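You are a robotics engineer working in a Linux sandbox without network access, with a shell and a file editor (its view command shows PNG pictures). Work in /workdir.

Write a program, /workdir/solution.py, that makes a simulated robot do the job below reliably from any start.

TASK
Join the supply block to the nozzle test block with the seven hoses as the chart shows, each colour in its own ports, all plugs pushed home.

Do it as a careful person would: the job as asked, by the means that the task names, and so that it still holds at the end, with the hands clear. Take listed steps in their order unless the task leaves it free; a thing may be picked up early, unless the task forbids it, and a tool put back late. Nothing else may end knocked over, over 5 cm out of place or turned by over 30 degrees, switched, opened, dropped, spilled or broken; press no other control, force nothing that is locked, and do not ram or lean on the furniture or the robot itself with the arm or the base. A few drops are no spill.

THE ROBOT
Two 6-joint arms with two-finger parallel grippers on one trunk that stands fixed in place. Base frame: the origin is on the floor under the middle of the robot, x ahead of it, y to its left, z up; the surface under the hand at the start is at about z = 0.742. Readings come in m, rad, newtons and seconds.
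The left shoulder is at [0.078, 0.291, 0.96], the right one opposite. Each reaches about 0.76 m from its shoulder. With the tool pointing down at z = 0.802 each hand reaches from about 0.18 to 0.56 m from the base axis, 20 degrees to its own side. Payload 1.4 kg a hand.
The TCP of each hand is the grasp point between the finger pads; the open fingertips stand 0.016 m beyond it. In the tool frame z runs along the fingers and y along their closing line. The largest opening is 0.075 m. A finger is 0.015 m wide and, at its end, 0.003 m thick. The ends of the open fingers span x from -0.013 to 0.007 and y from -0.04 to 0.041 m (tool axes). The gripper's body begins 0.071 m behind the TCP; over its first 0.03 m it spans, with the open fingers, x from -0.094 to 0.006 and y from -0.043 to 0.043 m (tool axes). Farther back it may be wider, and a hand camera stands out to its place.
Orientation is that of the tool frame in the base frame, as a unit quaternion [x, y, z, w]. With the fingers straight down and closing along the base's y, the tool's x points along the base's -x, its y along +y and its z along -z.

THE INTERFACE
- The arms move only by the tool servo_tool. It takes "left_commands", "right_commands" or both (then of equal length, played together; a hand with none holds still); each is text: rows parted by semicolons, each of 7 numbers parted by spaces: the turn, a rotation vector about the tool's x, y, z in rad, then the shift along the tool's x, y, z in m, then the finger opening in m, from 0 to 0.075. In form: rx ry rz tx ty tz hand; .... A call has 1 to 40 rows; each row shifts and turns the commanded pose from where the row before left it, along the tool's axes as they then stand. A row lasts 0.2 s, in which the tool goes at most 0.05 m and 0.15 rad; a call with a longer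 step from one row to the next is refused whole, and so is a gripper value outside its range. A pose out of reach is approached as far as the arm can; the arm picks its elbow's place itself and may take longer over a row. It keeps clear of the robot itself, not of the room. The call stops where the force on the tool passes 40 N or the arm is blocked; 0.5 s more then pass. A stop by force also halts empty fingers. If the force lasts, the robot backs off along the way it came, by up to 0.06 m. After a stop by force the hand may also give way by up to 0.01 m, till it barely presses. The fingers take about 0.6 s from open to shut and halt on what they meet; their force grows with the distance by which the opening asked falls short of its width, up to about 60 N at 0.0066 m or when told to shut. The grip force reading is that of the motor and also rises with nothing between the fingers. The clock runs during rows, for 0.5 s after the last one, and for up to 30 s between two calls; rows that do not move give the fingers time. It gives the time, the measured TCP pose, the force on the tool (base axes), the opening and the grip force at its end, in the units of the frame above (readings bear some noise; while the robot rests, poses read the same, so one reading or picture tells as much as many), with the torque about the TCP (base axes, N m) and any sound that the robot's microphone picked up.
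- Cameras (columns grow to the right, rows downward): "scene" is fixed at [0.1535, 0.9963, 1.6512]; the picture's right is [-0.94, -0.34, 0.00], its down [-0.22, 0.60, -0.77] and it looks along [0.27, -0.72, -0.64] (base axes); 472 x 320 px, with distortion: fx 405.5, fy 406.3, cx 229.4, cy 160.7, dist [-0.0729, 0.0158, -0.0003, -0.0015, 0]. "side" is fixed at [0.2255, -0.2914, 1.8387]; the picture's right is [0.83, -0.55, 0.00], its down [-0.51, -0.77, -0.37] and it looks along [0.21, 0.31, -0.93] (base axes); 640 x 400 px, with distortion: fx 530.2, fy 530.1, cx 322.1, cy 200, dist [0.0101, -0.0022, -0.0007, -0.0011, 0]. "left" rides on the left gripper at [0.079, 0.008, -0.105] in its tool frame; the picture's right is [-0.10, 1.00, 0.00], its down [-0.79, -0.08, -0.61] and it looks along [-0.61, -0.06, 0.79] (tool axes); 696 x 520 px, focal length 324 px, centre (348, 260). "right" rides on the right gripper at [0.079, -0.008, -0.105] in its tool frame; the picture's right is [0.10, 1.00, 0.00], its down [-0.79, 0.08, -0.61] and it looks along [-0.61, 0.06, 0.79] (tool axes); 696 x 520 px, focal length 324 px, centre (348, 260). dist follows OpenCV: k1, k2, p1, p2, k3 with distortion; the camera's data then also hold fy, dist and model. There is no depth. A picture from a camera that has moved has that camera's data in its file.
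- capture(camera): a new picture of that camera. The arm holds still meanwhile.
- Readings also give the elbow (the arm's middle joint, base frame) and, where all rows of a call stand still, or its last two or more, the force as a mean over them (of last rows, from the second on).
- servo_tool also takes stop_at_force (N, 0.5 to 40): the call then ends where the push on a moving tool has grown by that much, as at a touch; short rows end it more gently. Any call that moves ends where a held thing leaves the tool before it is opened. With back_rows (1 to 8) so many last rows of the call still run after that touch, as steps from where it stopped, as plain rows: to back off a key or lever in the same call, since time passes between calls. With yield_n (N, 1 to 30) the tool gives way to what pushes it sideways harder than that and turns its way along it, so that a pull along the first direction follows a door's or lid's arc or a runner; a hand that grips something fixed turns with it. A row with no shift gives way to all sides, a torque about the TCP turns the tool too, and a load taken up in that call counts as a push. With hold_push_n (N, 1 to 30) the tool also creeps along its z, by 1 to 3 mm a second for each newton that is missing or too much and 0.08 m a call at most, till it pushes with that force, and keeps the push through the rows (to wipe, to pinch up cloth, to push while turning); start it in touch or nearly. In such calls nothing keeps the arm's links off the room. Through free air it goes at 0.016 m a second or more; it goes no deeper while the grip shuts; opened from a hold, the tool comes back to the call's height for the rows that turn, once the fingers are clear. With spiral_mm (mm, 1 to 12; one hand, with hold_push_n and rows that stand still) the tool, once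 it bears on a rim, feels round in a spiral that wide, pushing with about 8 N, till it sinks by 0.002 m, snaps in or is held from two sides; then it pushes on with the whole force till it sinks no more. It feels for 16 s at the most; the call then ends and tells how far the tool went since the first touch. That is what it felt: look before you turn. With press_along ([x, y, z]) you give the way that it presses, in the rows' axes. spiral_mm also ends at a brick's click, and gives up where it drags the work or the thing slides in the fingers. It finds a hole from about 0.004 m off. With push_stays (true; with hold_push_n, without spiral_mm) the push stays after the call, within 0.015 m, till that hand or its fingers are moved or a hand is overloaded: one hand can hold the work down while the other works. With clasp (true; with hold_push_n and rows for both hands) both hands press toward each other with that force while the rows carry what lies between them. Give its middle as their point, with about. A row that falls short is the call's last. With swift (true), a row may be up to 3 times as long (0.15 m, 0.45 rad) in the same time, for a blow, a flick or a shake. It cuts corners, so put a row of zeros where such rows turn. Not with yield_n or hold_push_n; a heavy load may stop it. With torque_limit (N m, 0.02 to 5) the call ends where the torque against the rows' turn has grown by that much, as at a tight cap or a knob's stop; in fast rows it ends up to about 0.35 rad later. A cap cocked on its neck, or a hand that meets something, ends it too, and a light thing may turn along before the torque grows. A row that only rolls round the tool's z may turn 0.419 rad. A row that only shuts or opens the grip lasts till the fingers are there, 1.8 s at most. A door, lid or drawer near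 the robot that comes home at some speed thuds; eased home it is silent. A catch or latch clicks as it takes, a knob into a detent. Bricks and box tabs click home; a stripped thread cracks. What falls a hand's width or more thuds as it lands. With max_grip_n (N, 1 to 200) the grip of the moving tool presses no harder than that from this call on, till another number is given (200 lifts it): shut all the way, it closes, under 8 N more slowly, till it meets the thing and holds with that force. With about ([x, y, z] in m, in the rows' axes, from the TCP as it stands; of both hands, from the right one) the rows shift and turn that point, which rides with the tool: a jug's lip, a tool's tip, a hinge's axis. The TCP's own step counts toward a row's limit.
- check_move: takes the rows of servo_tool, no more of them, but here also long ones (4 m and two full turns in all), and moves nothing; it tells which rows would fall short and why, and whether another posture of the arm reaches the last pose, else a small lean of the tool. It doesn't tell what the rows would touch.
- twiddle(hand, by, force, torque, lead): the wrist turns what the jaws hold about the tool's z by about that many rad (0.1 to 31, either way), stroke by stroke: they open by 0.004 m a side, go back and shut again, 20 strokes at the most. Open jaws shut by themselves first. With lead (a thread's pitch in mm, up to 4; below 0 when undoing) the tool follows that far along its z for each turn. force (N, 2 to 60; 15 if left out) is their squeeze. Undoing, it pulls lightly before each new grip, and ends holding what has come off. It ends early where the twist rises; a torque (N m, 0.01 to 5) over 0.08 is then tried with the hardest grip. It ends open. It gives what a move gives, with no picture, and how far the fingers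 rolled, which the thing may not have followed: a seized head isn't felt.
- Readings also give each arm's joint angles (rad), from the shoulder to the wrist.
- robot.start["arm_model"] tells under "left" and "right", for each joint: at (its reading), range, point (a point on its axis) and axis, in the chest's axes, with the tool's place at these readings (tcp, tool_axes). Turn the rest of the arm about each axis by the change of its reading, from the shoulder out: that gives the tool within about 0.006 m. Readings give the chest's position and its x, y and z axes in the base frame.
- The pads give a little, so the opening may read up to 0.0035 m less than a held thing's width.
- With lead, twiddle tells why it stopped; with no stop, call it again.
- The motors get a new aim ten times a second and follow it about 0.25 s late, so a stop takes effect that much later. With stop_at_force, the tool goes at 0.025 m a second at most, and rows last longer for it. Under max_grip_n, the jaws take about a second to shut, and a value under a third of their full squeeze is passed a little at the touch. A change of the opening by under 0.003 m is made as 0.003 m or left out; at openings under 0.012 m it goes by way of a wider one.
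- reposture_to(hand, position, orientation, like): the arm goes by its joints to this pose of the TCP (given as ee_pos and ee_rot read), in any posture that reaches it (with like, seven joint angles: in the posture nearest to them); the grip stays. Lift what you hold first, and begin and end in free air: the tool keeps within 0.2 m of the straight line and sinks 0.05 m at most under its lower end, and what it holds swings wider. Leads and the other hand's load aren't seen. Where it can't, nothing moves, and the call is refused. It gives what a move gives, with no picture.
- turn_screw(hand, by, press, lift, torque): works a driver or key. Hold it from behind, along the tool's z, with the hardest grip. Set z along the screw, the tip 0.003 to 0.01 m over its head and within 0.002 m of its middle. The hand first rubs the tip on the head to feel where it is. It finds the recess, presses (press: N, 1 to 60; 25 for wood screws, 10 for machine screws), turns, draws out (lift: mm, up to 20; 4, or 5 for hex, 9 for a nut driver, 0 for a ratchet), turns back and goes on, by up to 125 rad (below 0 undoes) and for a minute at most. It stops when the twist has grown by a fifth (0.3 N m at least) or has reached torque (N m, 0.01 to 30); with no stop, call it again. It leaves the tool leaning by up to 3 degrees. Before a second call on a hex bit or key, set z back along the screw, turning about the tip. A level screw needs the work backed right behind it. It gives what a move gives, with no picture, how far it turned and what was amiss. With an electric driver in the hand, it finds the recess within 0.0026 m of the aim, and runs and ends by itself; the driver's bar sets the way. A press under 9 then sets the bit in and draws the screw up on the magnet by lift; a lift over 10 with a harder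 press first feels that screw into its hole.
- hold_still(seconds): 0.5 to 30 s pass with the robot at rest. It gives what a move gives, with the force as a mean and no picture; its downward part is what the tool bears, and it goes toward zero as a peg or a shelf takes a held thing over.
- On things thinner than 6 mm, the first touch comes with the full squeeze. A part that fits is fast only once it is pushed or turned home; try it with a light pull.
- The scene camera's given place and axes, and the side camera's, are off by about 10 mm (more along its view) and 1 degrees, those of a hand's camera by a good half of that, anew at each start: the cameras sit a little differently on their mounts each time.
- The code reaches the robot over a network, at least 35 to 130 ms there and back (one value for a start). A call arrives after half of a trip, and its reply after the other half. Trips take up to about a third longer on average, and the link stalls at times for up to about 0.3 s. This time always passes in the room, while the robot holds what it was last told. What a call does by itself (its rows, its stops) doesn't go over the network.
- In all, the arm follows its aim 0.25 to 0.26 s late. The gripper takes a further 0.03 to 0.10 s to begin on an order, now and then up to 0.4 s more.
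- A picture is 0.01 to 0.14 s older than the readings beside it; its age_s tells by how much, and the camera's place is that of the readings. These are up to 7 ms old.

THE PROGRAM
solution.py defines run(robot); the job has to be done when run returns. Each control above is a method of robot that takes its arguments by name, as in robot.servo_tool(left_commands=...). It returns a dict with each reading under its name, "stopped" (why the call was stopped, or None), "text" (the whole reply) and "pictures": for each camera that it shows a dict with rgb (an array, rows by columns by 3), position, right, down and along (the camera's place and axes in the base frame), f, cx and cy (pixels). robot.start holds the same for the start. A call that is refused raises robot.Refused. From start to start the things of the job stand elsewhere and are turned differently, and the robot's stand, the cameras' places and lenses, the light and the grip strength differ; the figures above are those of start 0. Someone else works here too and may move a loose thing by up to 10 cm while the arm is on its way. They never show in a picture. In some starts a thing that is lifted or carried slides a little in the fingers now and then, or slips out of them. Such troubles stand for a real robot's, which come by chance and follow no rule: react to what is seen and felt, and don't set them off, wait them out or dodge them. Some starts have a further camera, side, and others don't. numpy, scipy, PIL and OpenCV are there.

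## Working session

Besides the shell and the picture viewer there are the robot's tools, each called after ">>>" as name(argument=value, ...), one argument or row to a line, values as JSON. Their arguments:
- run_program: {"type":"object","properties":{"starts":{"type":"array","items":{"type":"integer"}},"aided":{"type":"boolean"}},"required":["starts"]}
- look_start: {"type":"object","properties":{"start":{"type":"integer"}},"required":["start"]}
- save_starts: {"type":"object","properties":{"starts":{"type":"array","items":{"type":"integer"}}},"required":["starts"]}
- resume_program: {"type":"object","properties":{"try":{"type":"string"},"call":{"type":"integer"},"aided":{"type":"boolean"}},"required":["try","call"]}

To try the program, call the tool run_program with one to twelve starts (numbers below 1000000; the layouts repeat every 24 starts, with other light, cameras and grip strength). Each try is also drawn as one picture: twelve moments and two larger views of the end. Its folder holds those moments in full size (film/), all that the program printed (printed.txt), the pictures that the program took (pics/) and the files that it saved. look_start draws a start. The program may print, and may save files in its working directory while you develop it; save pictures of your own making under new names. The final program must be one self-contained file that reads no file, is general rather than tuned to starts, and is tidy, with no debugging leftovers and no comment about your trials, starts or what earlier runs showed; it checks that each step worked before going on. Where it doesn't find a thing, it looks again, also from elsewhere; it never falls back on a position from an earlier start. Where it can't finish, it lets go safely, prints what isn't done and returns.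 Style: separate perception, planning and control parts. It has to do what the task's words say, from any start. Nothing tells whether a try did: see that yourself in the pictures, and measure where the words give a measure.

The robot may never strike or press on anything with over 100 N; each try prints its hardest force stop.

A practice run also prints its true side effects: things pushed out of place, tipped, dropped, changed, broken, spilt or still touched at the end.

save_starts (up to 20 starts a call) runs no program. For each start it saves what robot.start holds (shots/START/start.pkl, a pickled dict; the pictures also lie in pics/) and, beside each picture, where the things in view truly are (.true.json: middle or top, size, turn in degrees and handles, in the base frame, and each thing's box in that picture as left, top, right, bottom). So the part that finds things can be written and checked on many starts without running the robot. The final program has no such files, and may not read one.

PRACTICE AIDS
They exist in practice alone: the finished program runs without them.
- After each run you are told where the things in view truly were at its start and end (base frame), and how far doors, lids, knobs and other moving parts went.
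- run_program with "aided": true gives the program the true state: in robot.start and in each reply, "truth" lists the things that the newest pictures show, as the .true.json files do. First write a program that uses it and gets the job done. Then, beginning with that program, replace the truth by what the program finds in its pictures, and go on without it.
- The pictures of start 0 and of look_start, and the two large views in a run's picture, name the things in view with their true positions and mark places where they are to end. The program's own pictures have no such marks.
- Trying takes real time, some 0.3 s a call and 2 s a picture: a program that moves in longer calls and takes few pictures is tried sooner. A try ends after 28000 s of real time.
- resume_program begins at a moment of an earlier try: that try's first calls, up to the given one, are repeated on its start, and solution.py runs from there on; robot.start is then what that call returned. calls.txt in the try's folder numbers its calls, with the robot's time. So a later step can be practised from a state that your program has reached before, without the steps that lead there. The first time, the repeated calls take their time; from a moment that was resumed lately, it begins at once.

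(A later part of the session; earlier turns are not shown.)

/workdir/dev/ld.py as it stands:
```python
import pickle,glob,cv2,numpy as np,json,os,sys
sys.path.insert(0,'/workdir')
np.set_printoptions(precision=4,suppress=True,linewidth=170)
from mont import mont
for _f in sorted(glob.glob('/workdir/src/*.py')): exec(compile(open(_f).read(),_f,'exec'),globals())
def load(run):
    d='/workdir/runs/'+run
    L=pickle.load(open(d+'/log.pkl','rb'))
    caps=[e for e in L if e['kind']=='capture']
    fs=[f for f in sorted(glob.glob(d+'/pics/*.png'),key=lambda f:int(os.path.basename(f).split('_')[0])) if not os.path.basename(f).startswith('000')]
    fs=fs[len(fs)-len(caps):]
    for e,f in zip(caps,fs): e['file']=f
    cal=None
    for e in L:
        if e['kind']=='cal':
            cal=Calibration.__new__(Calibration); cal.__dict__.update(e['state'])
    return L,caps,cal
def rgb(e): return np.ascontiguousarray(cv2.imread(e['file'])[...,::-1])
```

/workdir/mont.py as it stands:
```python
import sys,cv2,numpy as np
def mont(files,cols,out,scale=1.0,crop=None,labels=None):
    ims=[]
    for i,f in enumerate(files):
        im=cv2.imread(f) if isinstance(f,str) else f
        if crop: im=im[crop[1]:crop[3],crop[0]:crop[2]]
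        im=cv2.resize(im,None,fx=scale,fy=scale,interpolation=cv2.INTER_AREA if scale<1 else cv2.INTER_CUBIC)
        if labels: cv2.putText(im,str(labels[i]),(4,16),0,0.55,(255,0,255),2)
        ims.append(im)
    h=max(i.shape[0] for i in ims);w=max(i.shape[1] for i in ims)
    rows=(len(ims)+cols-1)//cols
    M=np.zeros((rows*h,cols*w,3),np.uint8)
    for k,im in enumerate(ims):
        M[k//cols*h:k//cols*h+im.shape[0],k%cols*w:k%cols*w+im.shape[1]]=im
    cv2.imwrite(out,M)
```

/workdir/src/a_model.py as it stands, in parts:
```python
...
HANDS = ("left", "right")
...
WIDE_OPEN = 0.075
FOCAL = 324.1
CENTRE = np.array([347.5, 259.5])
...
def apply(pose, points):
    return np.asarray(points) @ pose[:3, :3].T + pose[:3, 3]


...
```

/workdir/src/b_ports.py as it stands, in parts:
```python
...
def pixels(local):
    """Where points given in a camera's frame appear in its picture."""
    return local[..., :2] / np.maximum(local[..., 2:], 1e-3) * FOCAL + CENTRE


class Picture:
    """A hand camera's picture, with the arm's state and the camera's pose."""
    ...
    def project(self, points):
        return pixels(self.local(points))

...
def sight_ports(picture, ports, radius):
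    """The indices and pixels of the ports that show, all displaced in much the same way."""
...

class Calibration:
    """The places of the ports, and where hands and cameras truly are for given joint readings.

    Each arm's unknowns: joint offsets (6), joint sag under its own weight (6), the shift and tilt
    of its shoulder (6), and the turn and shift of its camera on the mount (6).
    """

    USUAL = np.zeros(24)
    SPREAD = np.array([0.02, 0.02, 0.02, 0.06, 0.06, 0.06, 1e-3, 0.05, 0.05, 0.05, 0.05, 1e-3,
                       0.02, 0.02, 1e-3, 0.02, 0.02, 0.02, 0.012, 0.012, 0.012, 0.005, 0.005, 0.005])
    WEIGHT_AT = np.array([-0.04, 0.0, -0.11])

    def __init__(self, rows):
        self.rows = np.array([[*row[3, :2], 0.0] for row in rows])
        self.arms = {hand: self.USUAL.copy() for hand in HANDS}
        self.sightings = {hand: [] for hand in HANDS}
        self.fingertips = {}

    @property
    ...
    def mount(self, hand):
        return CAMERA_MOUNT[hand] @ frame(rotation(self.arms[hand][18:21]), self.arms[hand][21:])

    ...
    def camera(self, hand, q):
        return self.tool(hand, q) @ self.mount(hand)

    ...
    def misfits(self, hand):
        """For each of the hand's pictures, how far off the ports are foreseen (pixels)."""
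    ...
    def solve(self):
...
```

View /workdir/v/a.png

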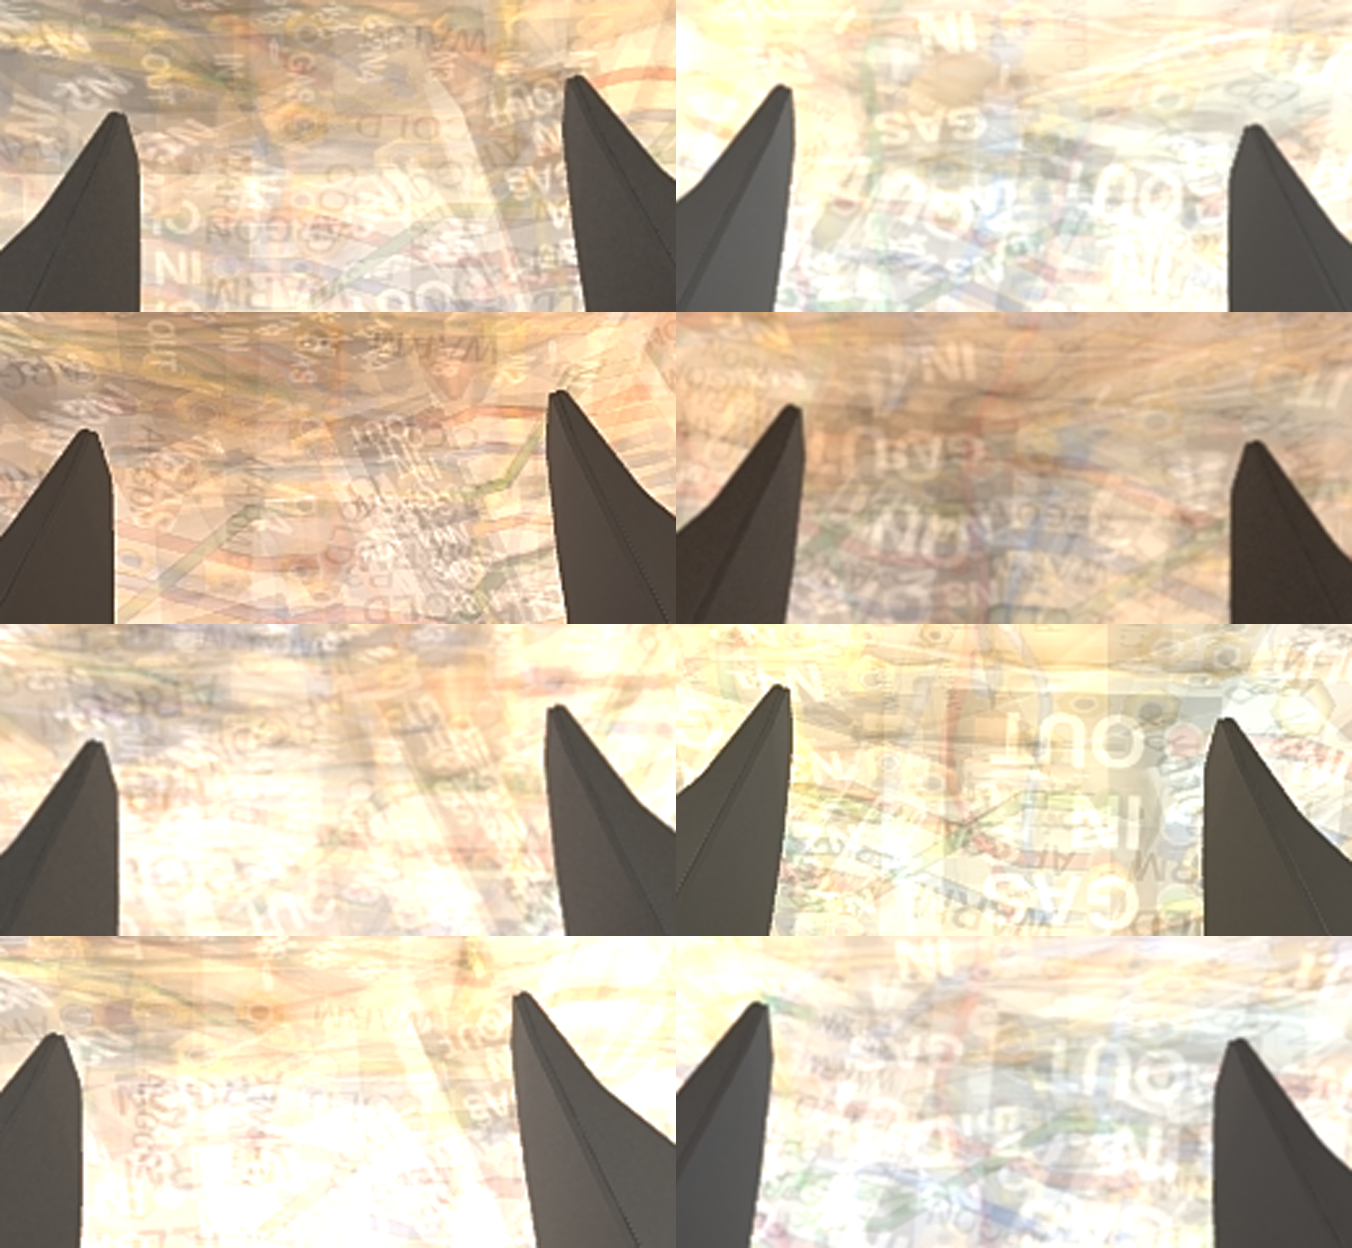

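```bash
cd /workdir; python3 - <<'E'
s=open('src/b_ports.py').read()
s=s.replace('''class Calibration:
    """The places''','''def find_fingertips(pictures):
    """The pixels of the open fingertips: the tops of what stays dark in all the pictures."""
    low, high, zoom = np.array([200, 170]), np.array([500, 300]), 4
    grey = np.mean([p.rgb[low[1]:high[1], low[0]:high[0]] for p in pictures], axis=(0, 3))
    level = 0.55 * np.percentile(grey[-15:], 15) + 0.45 * np.median(grey)
    dark = cv2.resize(grey, None, fx=zoom, fy=zoom, interpolation=cv2.INTER_CUBIC) < level
    _, labels, stats, _ = cv2.connectedComponentsWithStats(
        cv2.morphologyEx(dark.astype(np.uint8), cv2.MORPH_OPEN, np.ones((9, 9))))
    tips = []
    for label in 1 + np.argsort(-stats[1:, cv2.CC_STAT_AREA])[:2]:
        top = np.argwhere(labels == label)[:30 * zoom**2, ::-1]
        tips.append(low + (top.mean(axis=0) + 0.5) / zoom - [0.5, 2.7])
    return np.array(sorted(tips, key=lambda tip: tip[0]))


class Calibration:
    """The places''')
open('src/b_ports.py','w').write(s)
E
cat > dev/f2.py <<'E'
from ld import *
D=[]
for s in range(24,36):
    L,caps,cal=load('025_start%d'%s)
    if cal is None: continue
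    for h in HANDS:
        cs=[Picture(h,rgb(e),e['q'],0,None) for e in caps if e['hand']==h]
        t=find_fingertips(cs); t2=find_fingertips(cs[:7])
        D.append((h,t,cal.mount(h),cal.arms[h])); print(s,h,t.ravel().round(1),(t2-t).ravel().round(1))
def res(p): 
    F=np.array([[p[0],p[3]-p[1],p[2]],[p[0],p[3]+p[1],p[2]]])
    return np.concatenate([(pixels(apply(np.linalg.inv(M),F))-t).ravel() for h,t,M,_ in D])
r=least_squares(res,[.004,.039,.016,0]);print(r.x); print(r.fun.reshape(-1,4).round(1))
for h in HANDS:
    A=np.array([a for hh,_,_,a in D if hh==h]); print(A.mean(0).reshape(4,6)); print(A.std(0).reshape(4,6))
E
cd dev; python3 f2.py
```

```text
24 left [264.  232.8 441.4 218.7] [-0.  -0.1 -0.2  0. ]
24 right [259.7 222.6 441.9 237.5] [ 0.1 -0.2  0.1  0.1]
25 left [252.7 234.8 435.  219.9] [ 0. -0. -0. -0.]
25 right [263.6 225.6 442.3 239.2] [-0.  -0.   0.1  0.1]
26 left [255.3 234.6 434.4 221. ] [ 0.1 -0.2 -0.1  0.1]
26 right [258.9 213.3 431.3 225.7] [-0.  -0.   0.1  0.1]
27 left [240.  227.  421.  211.5] [ 0.1  0.1 -0.1 -0.1]
27 right [250.6 215.2 436.  229.1] [ 0.2 -0.1  0.   0.2]
28 left [248.8 214.8 438.6 196.4] [-0.   0.1 -0.  -0. ]
28 right [262.  219.3 445.1 232.4] [-0.  -0.2  0.1  0.1]
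29 left [274.1 237.7 452.4 223.9] [-0.  -0.  -0.1 -0.1]
29 right [261.4 213.1 437.  226.9] [ 0.  -0.1 -0.   0. ]
30 left [243.9 236.3 438.9 218.1] [ 0.2 -0.   0.   0. ]
30 right [259.8 208.4 432.5 221.4] [-0.   0.   0.   0.1]
32 left [252.7 227.5 446.5 210.3] [-0.1  0.   0.   0. ]
32 right [258.1 220.1 436.6 235.3] [-0.  -0.  -0.   0.1]
33 left [270.4 234.  444.4 221.5] [-0.2 -0.4  0.   0.1]
33 right [267.2 217.4 438.3 230.8] [-0.  -0.3 -0.  -0. ]
34 left [273.6 238.4 452.8 224.7] [-0.4 -0.1  0.1  0.1]
34 right [252.3 229.7 420.7 244. ] [0.  0.1 0.1 0.2]
35 left [258.5 218.2 446.  203.1] [-0.2 -0.5  0.   0. ]
35 right [243.1 225.2 422.6 240.9] [ 0.  -0.2  0.   0.2]
[ 0.0081  0.0385  0.013  -0.0001]
[[-0.7  1.  -0.8 -0.1]
 [-0.5 -0.8 -0.7 -1.3]
 [ 1.2 -0.6  2.   0.2]
 [ 0.7 -1.3  0.1 -0.3]
 [-1.2 -2.3 -2.8 -2.7]
 [ 0.  -0.8  0.3  0.7]
 [-0.3  2.   1.1  2.4]
 [-0.4  1.5 -1.   2. ]
 [ 0.8 -0.9  1.3  0.3]
 [ 0.2  0.7  0.9  3. ]
 [ 0.3 -0.3  0.3 -1. ]
 [ 0.7  0.7  0.8  2.1]
 [ 1.7 -2.5  0.5 -1.7]
 [ 0.  -1.   0.  -0. ]
 [ 2.1 -3.5  0.4 -3. ]
 [-2.8  4.  -0.7  4.9]
 [-0.9  2.  -0.5 -0.3]
 [-0.6  2.1 -0.3  3.9]
 [ 0.2 -1.1 -0.8 -2.7]
 [-0.5  0.1 -0.8  0.1]
 [-0.4 -1.2 -1.4 -2.5]
 [-0.9 -0.5 -0.5 -0.8]]
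[[ 0.0048 -0.0103  0.0064 -0.0012  0.0001  0.0069]
 [-0.     -0.0408 -0.0036 -0.0404 -0.0112 -0.    ]
 [-0.0007 -0.0132 -0.     -0.0016  0.0006 -0.0025]
 [ 0.001  -0.0008 -0.0001 -0.001   0.001   0.001 ]]
[[0.0057 0.0052 0.0081 0.0377 0.0304 0.0238]
 [0.     0.009  0.0111 0.0164 0.0233 0.    ]
 [0.0029 0.0053 0.     0.0081 0.0022 0.0023]
 [0.004  0.0046 0.0036 0.0035 0.0029 0.0047]]
[[ 0.0038 -0.0126  0.0043  0.0173  0.0118  0.0019]
 [ 0.     -0.0367 -0.0143 -0.0432  0.0048 -0.    ]
 [-0.0028 -0.0103  0.      0.0016 -0.0006 -0.0018]
 [ 0.0003 -0.0001 -0.0006  0.0009 -0.0012 -0.0033]]
[[0.0053 0.0045 0.0081 0.0472 0.0259 0.0263]
 [0.     0.0087 0.0104 0.0122 0.0153 0.    ]
 [0.003  0.0037 0.     0.0081 0.0022 0.0021]
 [0.0043 0.0061 0.0046 0.0026 0.0028 0.0042]]
```

```bash
cd /workdir; python3 - <<'E'
s=open('src/a_model.py').read()
s=s.replace('''FOCAL = 324.1''','''FINGERTIPS = np.array([[0.0065, -0.0393, 0.0155], [0.0065, 0.0393, 0.0155]])  # when wide open
FOCAL = 324.1''')
open('src/a_model.py','w').write(s)
s=open('src/b_ports.py').read()
s=s.replace('''    USUAL = np.zeros(24)
    SPREAD = np.array([0.02, 0.02, 0.02, 0.06, 0.06, 0.06, 1e-3, 0.05, 0.05, 0.05, 0.05, 1e-3,
                       0.02, 0.02, 1e-3, 0.02, 0.02, 0.02, 0.012, 0.012, 0.012, 0.005, 0.005, 0.005])
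''','''    USUAL = np.array([0.0, -0.012, 0.005, 0.0, 0.0, 0.0, 0.0, -0.038, -0.01, -0.04, 0.0, 0.0,
                      0.0, -0.012, 0.0, 0.0, 0.0, -0.002, 0.0, 0.0, 0.0, 0.0, 0.0, 0.0])
    SPREAD = np.array([0.01, 0.01, 0.012, 0.05, 0.04, 0.04, 1e-3, 0.015, 0.015, 0.02, 0.02, 1e-3,
                       0.005, 0.007, 1e-3, 0.012, 0.005, 0.004, 0.008, 0.008, 0.008, 0.004, 0.004, 0.007])
''')
open('src/b_ports.py','w').write(s)
E
cat > dev/f3.py <<'E'
from ld import *
out={}
for s in range(24,36):
    L,caps,cal=load('025_start%d'%s)
    if cal is None: continue
    for h in HANDS:
        cal.fingertips[h]=find_fingertips([Picture(h,rgb(e),e['q'],0,None) for e in caps if e['hand']==h])
    cal.solve();cal.solve()
    out[s]=dict(cal.__dict__)
    print(s,[round(float(np.sqrt(np.mean([m.mean(0)**2 for m in cal.misfits(h)]))),2) for h in HANDS])
    for h in HANDS:
        g=[];col={}
        for e in caps:
            if e['hand']!=h: continue
            p=Picture(h,rgb(e),e['q'],0,cal.camera(h,e['q']))
            i,uv=sight_ports(p,cal.ports,8)
            pts=[(uv[k]+uv[k+1])/2 for k in range(len(i)-1) if i[k]+1==i[k+1] and i[k+1]<7]
            if pts: g.append(np.median([p.rgb[int(v),int(u)] for u,v in pts],0))
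            if e['tag']=='table':
                for t in e['r']['truth']:
                    if 'plug' in t['name']:
                        u,v=p.project(t['centre'])
                        if 5<u<690 and 5<v<210: col.setdefault(t['name'].split()[0],[]).append(p.rgb[int(v)-1:int(v)+2,int(u)-1:int(u)+2].mean((0,1)))
        G=np.median(g,0)
        print('  ',h,G,np.array(g)[:,1].min(),np.array(g)[:,1].max(),' '.join(k[:3]+str((np.median(v,0)/G).round(2)) for k,v in col.items()))
pickle.dump(out,open('cal025.pkl','wb'))
A=np.array([o['arms'][h] for o in out.values() for h in HANDS]);print(A.mean(0).reshape(4,6));print(A.std(0).reshape(4,6))
E
cd dev; export OMP_NUM_THREADS=1; python3 f3.py; ls ../runs/022_start15/pics ../runs/013_start15/pics | grep png | tr '\n' ' '
```

```text
24 [0.71, 0.87]
   left [150.   148.25 147.5 ] 124.0 183.0 whi[1.14 1.1  1.03] yel[1.16 0.95 0.22] bla[0.4  0.35 0.3 ] ora[1.17 0.74 0.45]
   right [169.75 174.25 180.25] 157.0 191.0 blu[0.33 0.53 0.96]
25 [0.88, 0.89]
   left [151.   141.   135.75] 123.5 172.0 whi[1.46 1.44 1.37] yel[1.42 1.19 0.29] ora[1.34 0.69 0.25] bla[0.36 0.34 0.33]
   right [138.   128.   122.25] 113.0 151.5 blu[0.41 0.55 0.91]
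26 [0.95, 0.71]
   left [167.75 164.5  165.  ] 142.5 198.0 whi[1.25 1.25 1.17] yel[1.37 1.15 0.36] ora[1.44 0.78 0.35] bla[0.37 0.37 0.36] blu[0.33 0.5  0.87]
   right [166. 168. 163.] 150.5 188.0 blu[0.35 0.5  0.84]
27 [1.08, 0.8]
   left [180.  179.5 181. ] 156.5 244.5 whi[1.36 1.35 1.27] bla[0.26 0.25 0.25] yel[1.17 0.97 0.28] ora[1.12 0.59 0.24]
   right [161.25 166.25 173.75] 153.0 183.5 blu[0.35 0.55 0.96]
28 [1.01, 1.03]
   left [145.75 150.   151.25] 116.5 192.0 whi[1.35 1.3  1.21] yel[1.01 0.83 0.38] ora[1.34 0.68 0.25] bla[0.32 0.32 0.33]
   right [157. 151. 143.] 134.5 178.5 blu[0.29 0.51 0.96]
29 [0.99, 0.93]
   left [164.  173.  173.5] 146.0 229.0 yel[1.5  1.26 0.33] ora[1.46 0.78 0.32] bla[0.34 0.34 0.35] whi[1.54 1.47 1.46]
   right [162.5  162.25 159.75] 146.0 179.0 blu[0.43 0.62 1.05]
30 [0.81, 0.96]
   left [132.25 133.25 133.75] 110.5 152.5 yel[1.21 1.04 0.35] bla[0.36 0.35 0.36] whi[1.4  1.38 1.31] ora[1.42 0.76 0.36]
   right [89.25 88.25 90.75] 76.0 95.0 blu[0.39 0.62 1.12]
32 [0.9, 1.33]
   left [145.5  144.75 140.5 ] 124.0 156.0 yel[1.35 1.12 0.27] ora[1.3  0.66 0.26] bla[0.31 0.3  0.3 ] whi[1.25 1.2  1.11]
   right [128.5  125.25 120.5 ] 119.5 145.0 blu[0.37 0.45 0.67]
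33 [1.05, 0.92]
   left [192. 184. 181.] 156.5 202.0 yel[1.32 1.14 0.29] ora[1.33 0.74 0.29] bla[0.38 0.38 0.38] whi[1.29 1.28 1.21]
   right [180.5 150.  136. ] 123.5 166.5 blu[0.37 0.49 0.87]
34 [0.84, 0.9]
   left [144.25 138.5  136.  ] 127.0 180.0 whi[1.47 1.45 1.37] yel[1.36 1.15 0.29] ora[1.32 0.68 0.27] bla[0.3  0.3  0.29]
   right [130. 126. 124.] 113.0 139.0 blu[0.33 0.54 1.02]
35 [0.86, 0.83]
   left [151. 149. 144.] 144.0 192.0 whi[1.17 1.06 0.9 ] ora[0.96 0.74 0.37] bla[0.82 0.62 0.26] yel[1.01 0.8  0.25]
   right [140.5 143.5 142.5] 124.0 158.5 blu[0.79 0.72 0.36]
[[ 0.004  -0.012   0.0052  0.0088  0.0065  0.0038]
 [-0.     -0.0403 -0.0077 -0.0436 -0.0013 -0.    ]
 [-0.0007 -0.0122 -0.     -0.      0.     -0.0025]
 [ 0.0007 -0.0012  0.0005  0.0001  0.     -0.0012]]
[[0.0053 0.0032 0.0073 0.0438 0.0286 0.0248]
 [0.     0.0059 0.0046 0.0098 0.0072 0.    ]
 [0.0023 0.003  0.0001 0.0084 0.0022 0.002 ]
 [0.0041 0.0063 0.0058 0.0034 0.0031 0.0051]]
000_left.png 000_right.png 000_scene.png 000_side.png 049_left.png 051_left.png 056_left.png 057_right.png 059_left.png 060_right.png 069_left.png 070_right.png 
```

```bash
cd /workdir; python3 -c "
from mont import mont
d='runs/022_start15/pics/'
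mont([d+x for x in ['049_left.png','051_left.png','056_left.png','057_right.png']],2,'v/a.png',1.1)"; cat dev/e12.py | head -70
```

```text
def main(g):
    OFF[5]=-.074; GP[:]=[.0135,.0013,.034]; g.grip[h]=0
    corr=np.zeros(3); g.move({'right':P(50,40,(.38,-.08,.92))},joint=True)
    for b,mode in [(33,''),(33,'twist'),(33,'rock'),(27,''),(39,''),(24,'rock')]:
        tgt=np.array([.424,.057,.796])+.021*np.sin(np.radians(33-b))*np.array([.707,-.707,0])
        q=g.q(h)
        g.move({h:pose(np.eye(3),(.006,-.006,.045))@g.tcp(h)},step=.01); print('out',pl(g))
        g.move({h:W(-45,b,(.424,.057,.80))}); sync(g,W(-45,b,(.424,.057,.80)))
        for k in range(5):
            T=W(-45,b,corr+(.424,.057,.780)); settle(g,T); a=pl(g)
            T[2,3]-=(a[0][2]-795)/1000; q=ik(h,T)
            play(g,{h:[q,pushq(q,1),pushq(q,2.5),pushq(q,4)]}); d=tgt-plug(g); print(b,mode,a,pl(g),(d*1000).round(1))
            if np.hypot(*d[:2])<.0011: break
            corr[:2]+=d[:2]*.8; corr[2]+=(800-a[0][2])/1000
            play(g,{h:[q,ik(h,pose(np.eye(3),[0,0,.008])@T)]})
        tip=(T@np.r_[GP,1])[:3]
        def wig(k):
            v={'':[0,0,0],'twist':[0,0,.05*(-1)**k],'rock':[.04*np.cos(k*2.1),.04*np.sin(k*2.1),0]}[mode]; R=Rot.from_rotvec(v).as_matrix()
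            return ik(h,pose(R,tip-R@tip)@T)
        for Fm in (12,18,24,28,32,36,40):
            Fs=list(np.arange(8,Fm-3,4))+[Fm-3,Fm-1.5,Fm]+list(np.arange(Fm-4,5,-4))+[4]
            play(g,{h:[pushq(wig(k),F) for k,F in enumerate(Fs)]}); print(' ',Fm,pl(g),g.r[h+'_wrist_force'],g.r['t'])
            if g.r['stopped'] or 'heard' in g.r: break
        g.shot(h)
```

View /workdir/v/a.png

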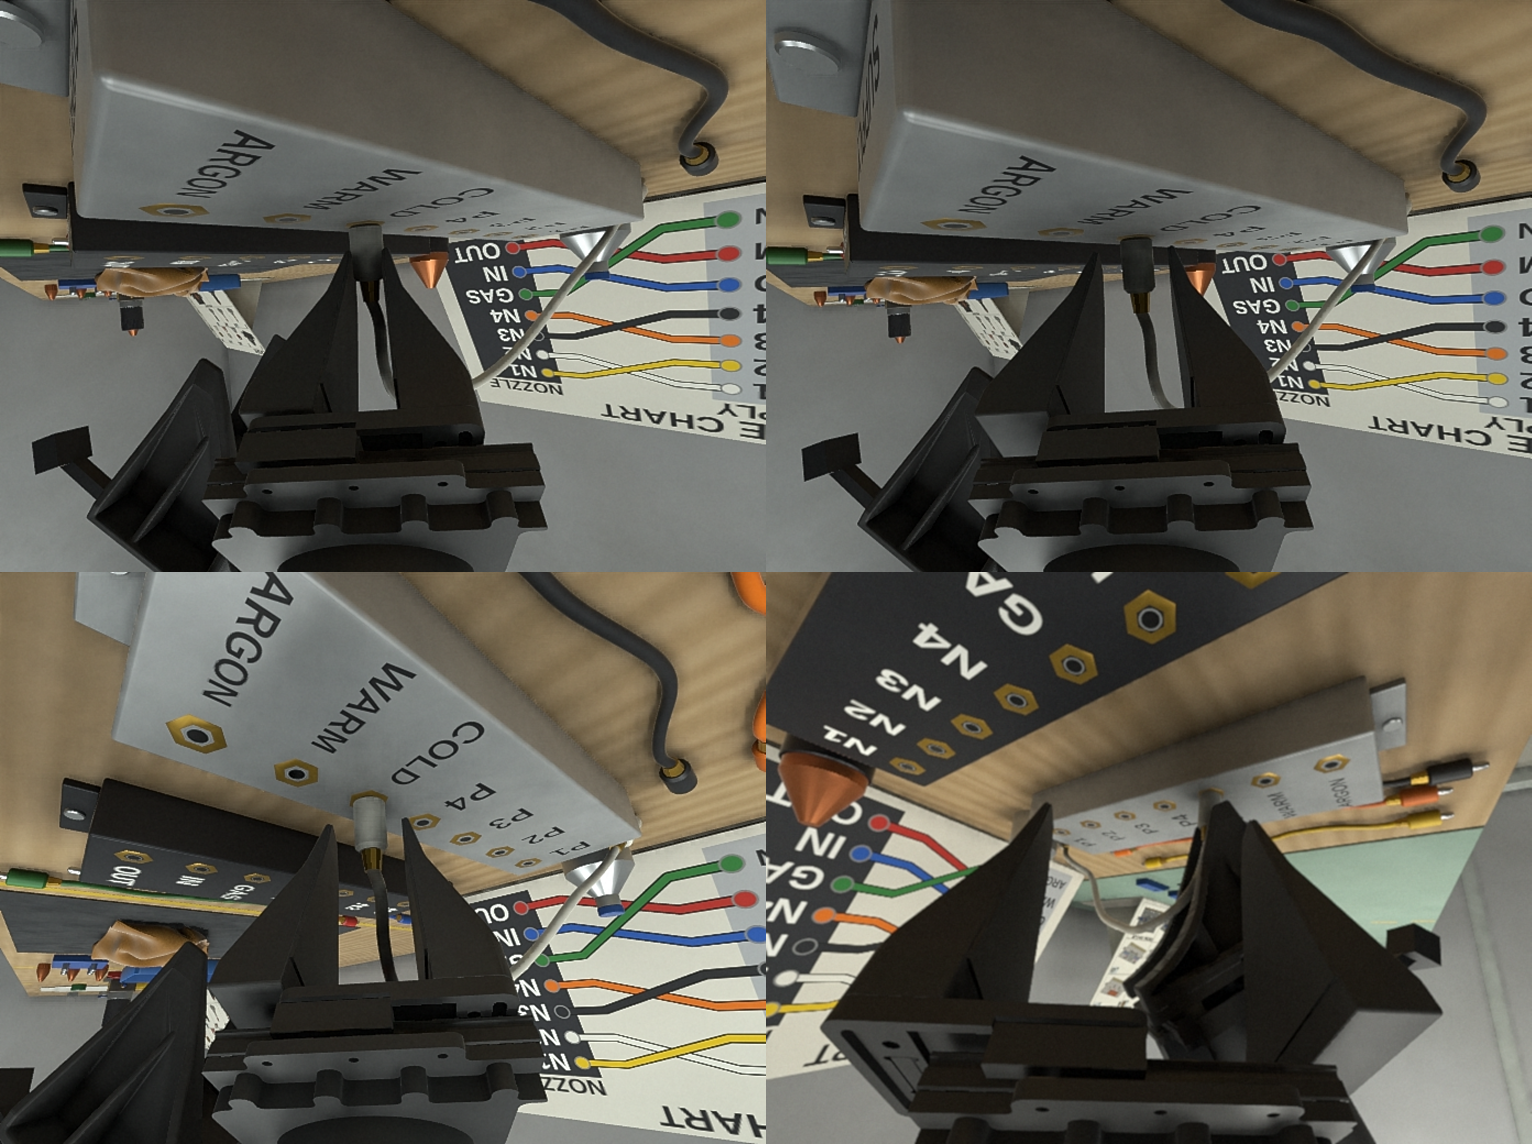

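```bash
cd /workdir; cat > dev/f4.py <<'E'
from ld import *
C=pickle.load(open('cal025.pkl','rb'))
def shapes(o):
    face=np.array([[.0075,0,.016],[.003,0,.016],[-.013,0,0.002],[-.09,0,-.066],[.0075,0,-.068]])
    back=np.array([[.0075,.003,.016],[.003,.003,.016],[.004,.036,-.068],[-.09,.01,-.068]])
    f=np.vstack([face,back])+[0,o/2,0]
    body=np.array(list(product([-.094,.007],[-.045,.045],[-.064,-.11])))
    return [f,f*[1,-1,1],body]
ims=[]
for s in (24,30):
    cal=Calibration.__new__(Calibration); cal.__dict__.update(C[s])
    for h in HANDS:
        im=cv2.imread('/workdir/v/mean_%d_%s.png'%(s,h)); im=cv2.convertScaleAbs(im,alpha=1.6)
        for sh in shapes(.075):
            uv=pixels(apply(np.linalg.inv(cal.mount(h)),sh))
            cv2.polylines(im,[cv2.convexHull((uv*8).astype(np.int32))],True,(0,0,255),1,cv2.LINE_AA,3)
        ims.append(im[170:])
mont(ims,2,'/workdir/v/a.png',1.1)
E
cd dev; python3 f4.py
```

```text
(no output)
```

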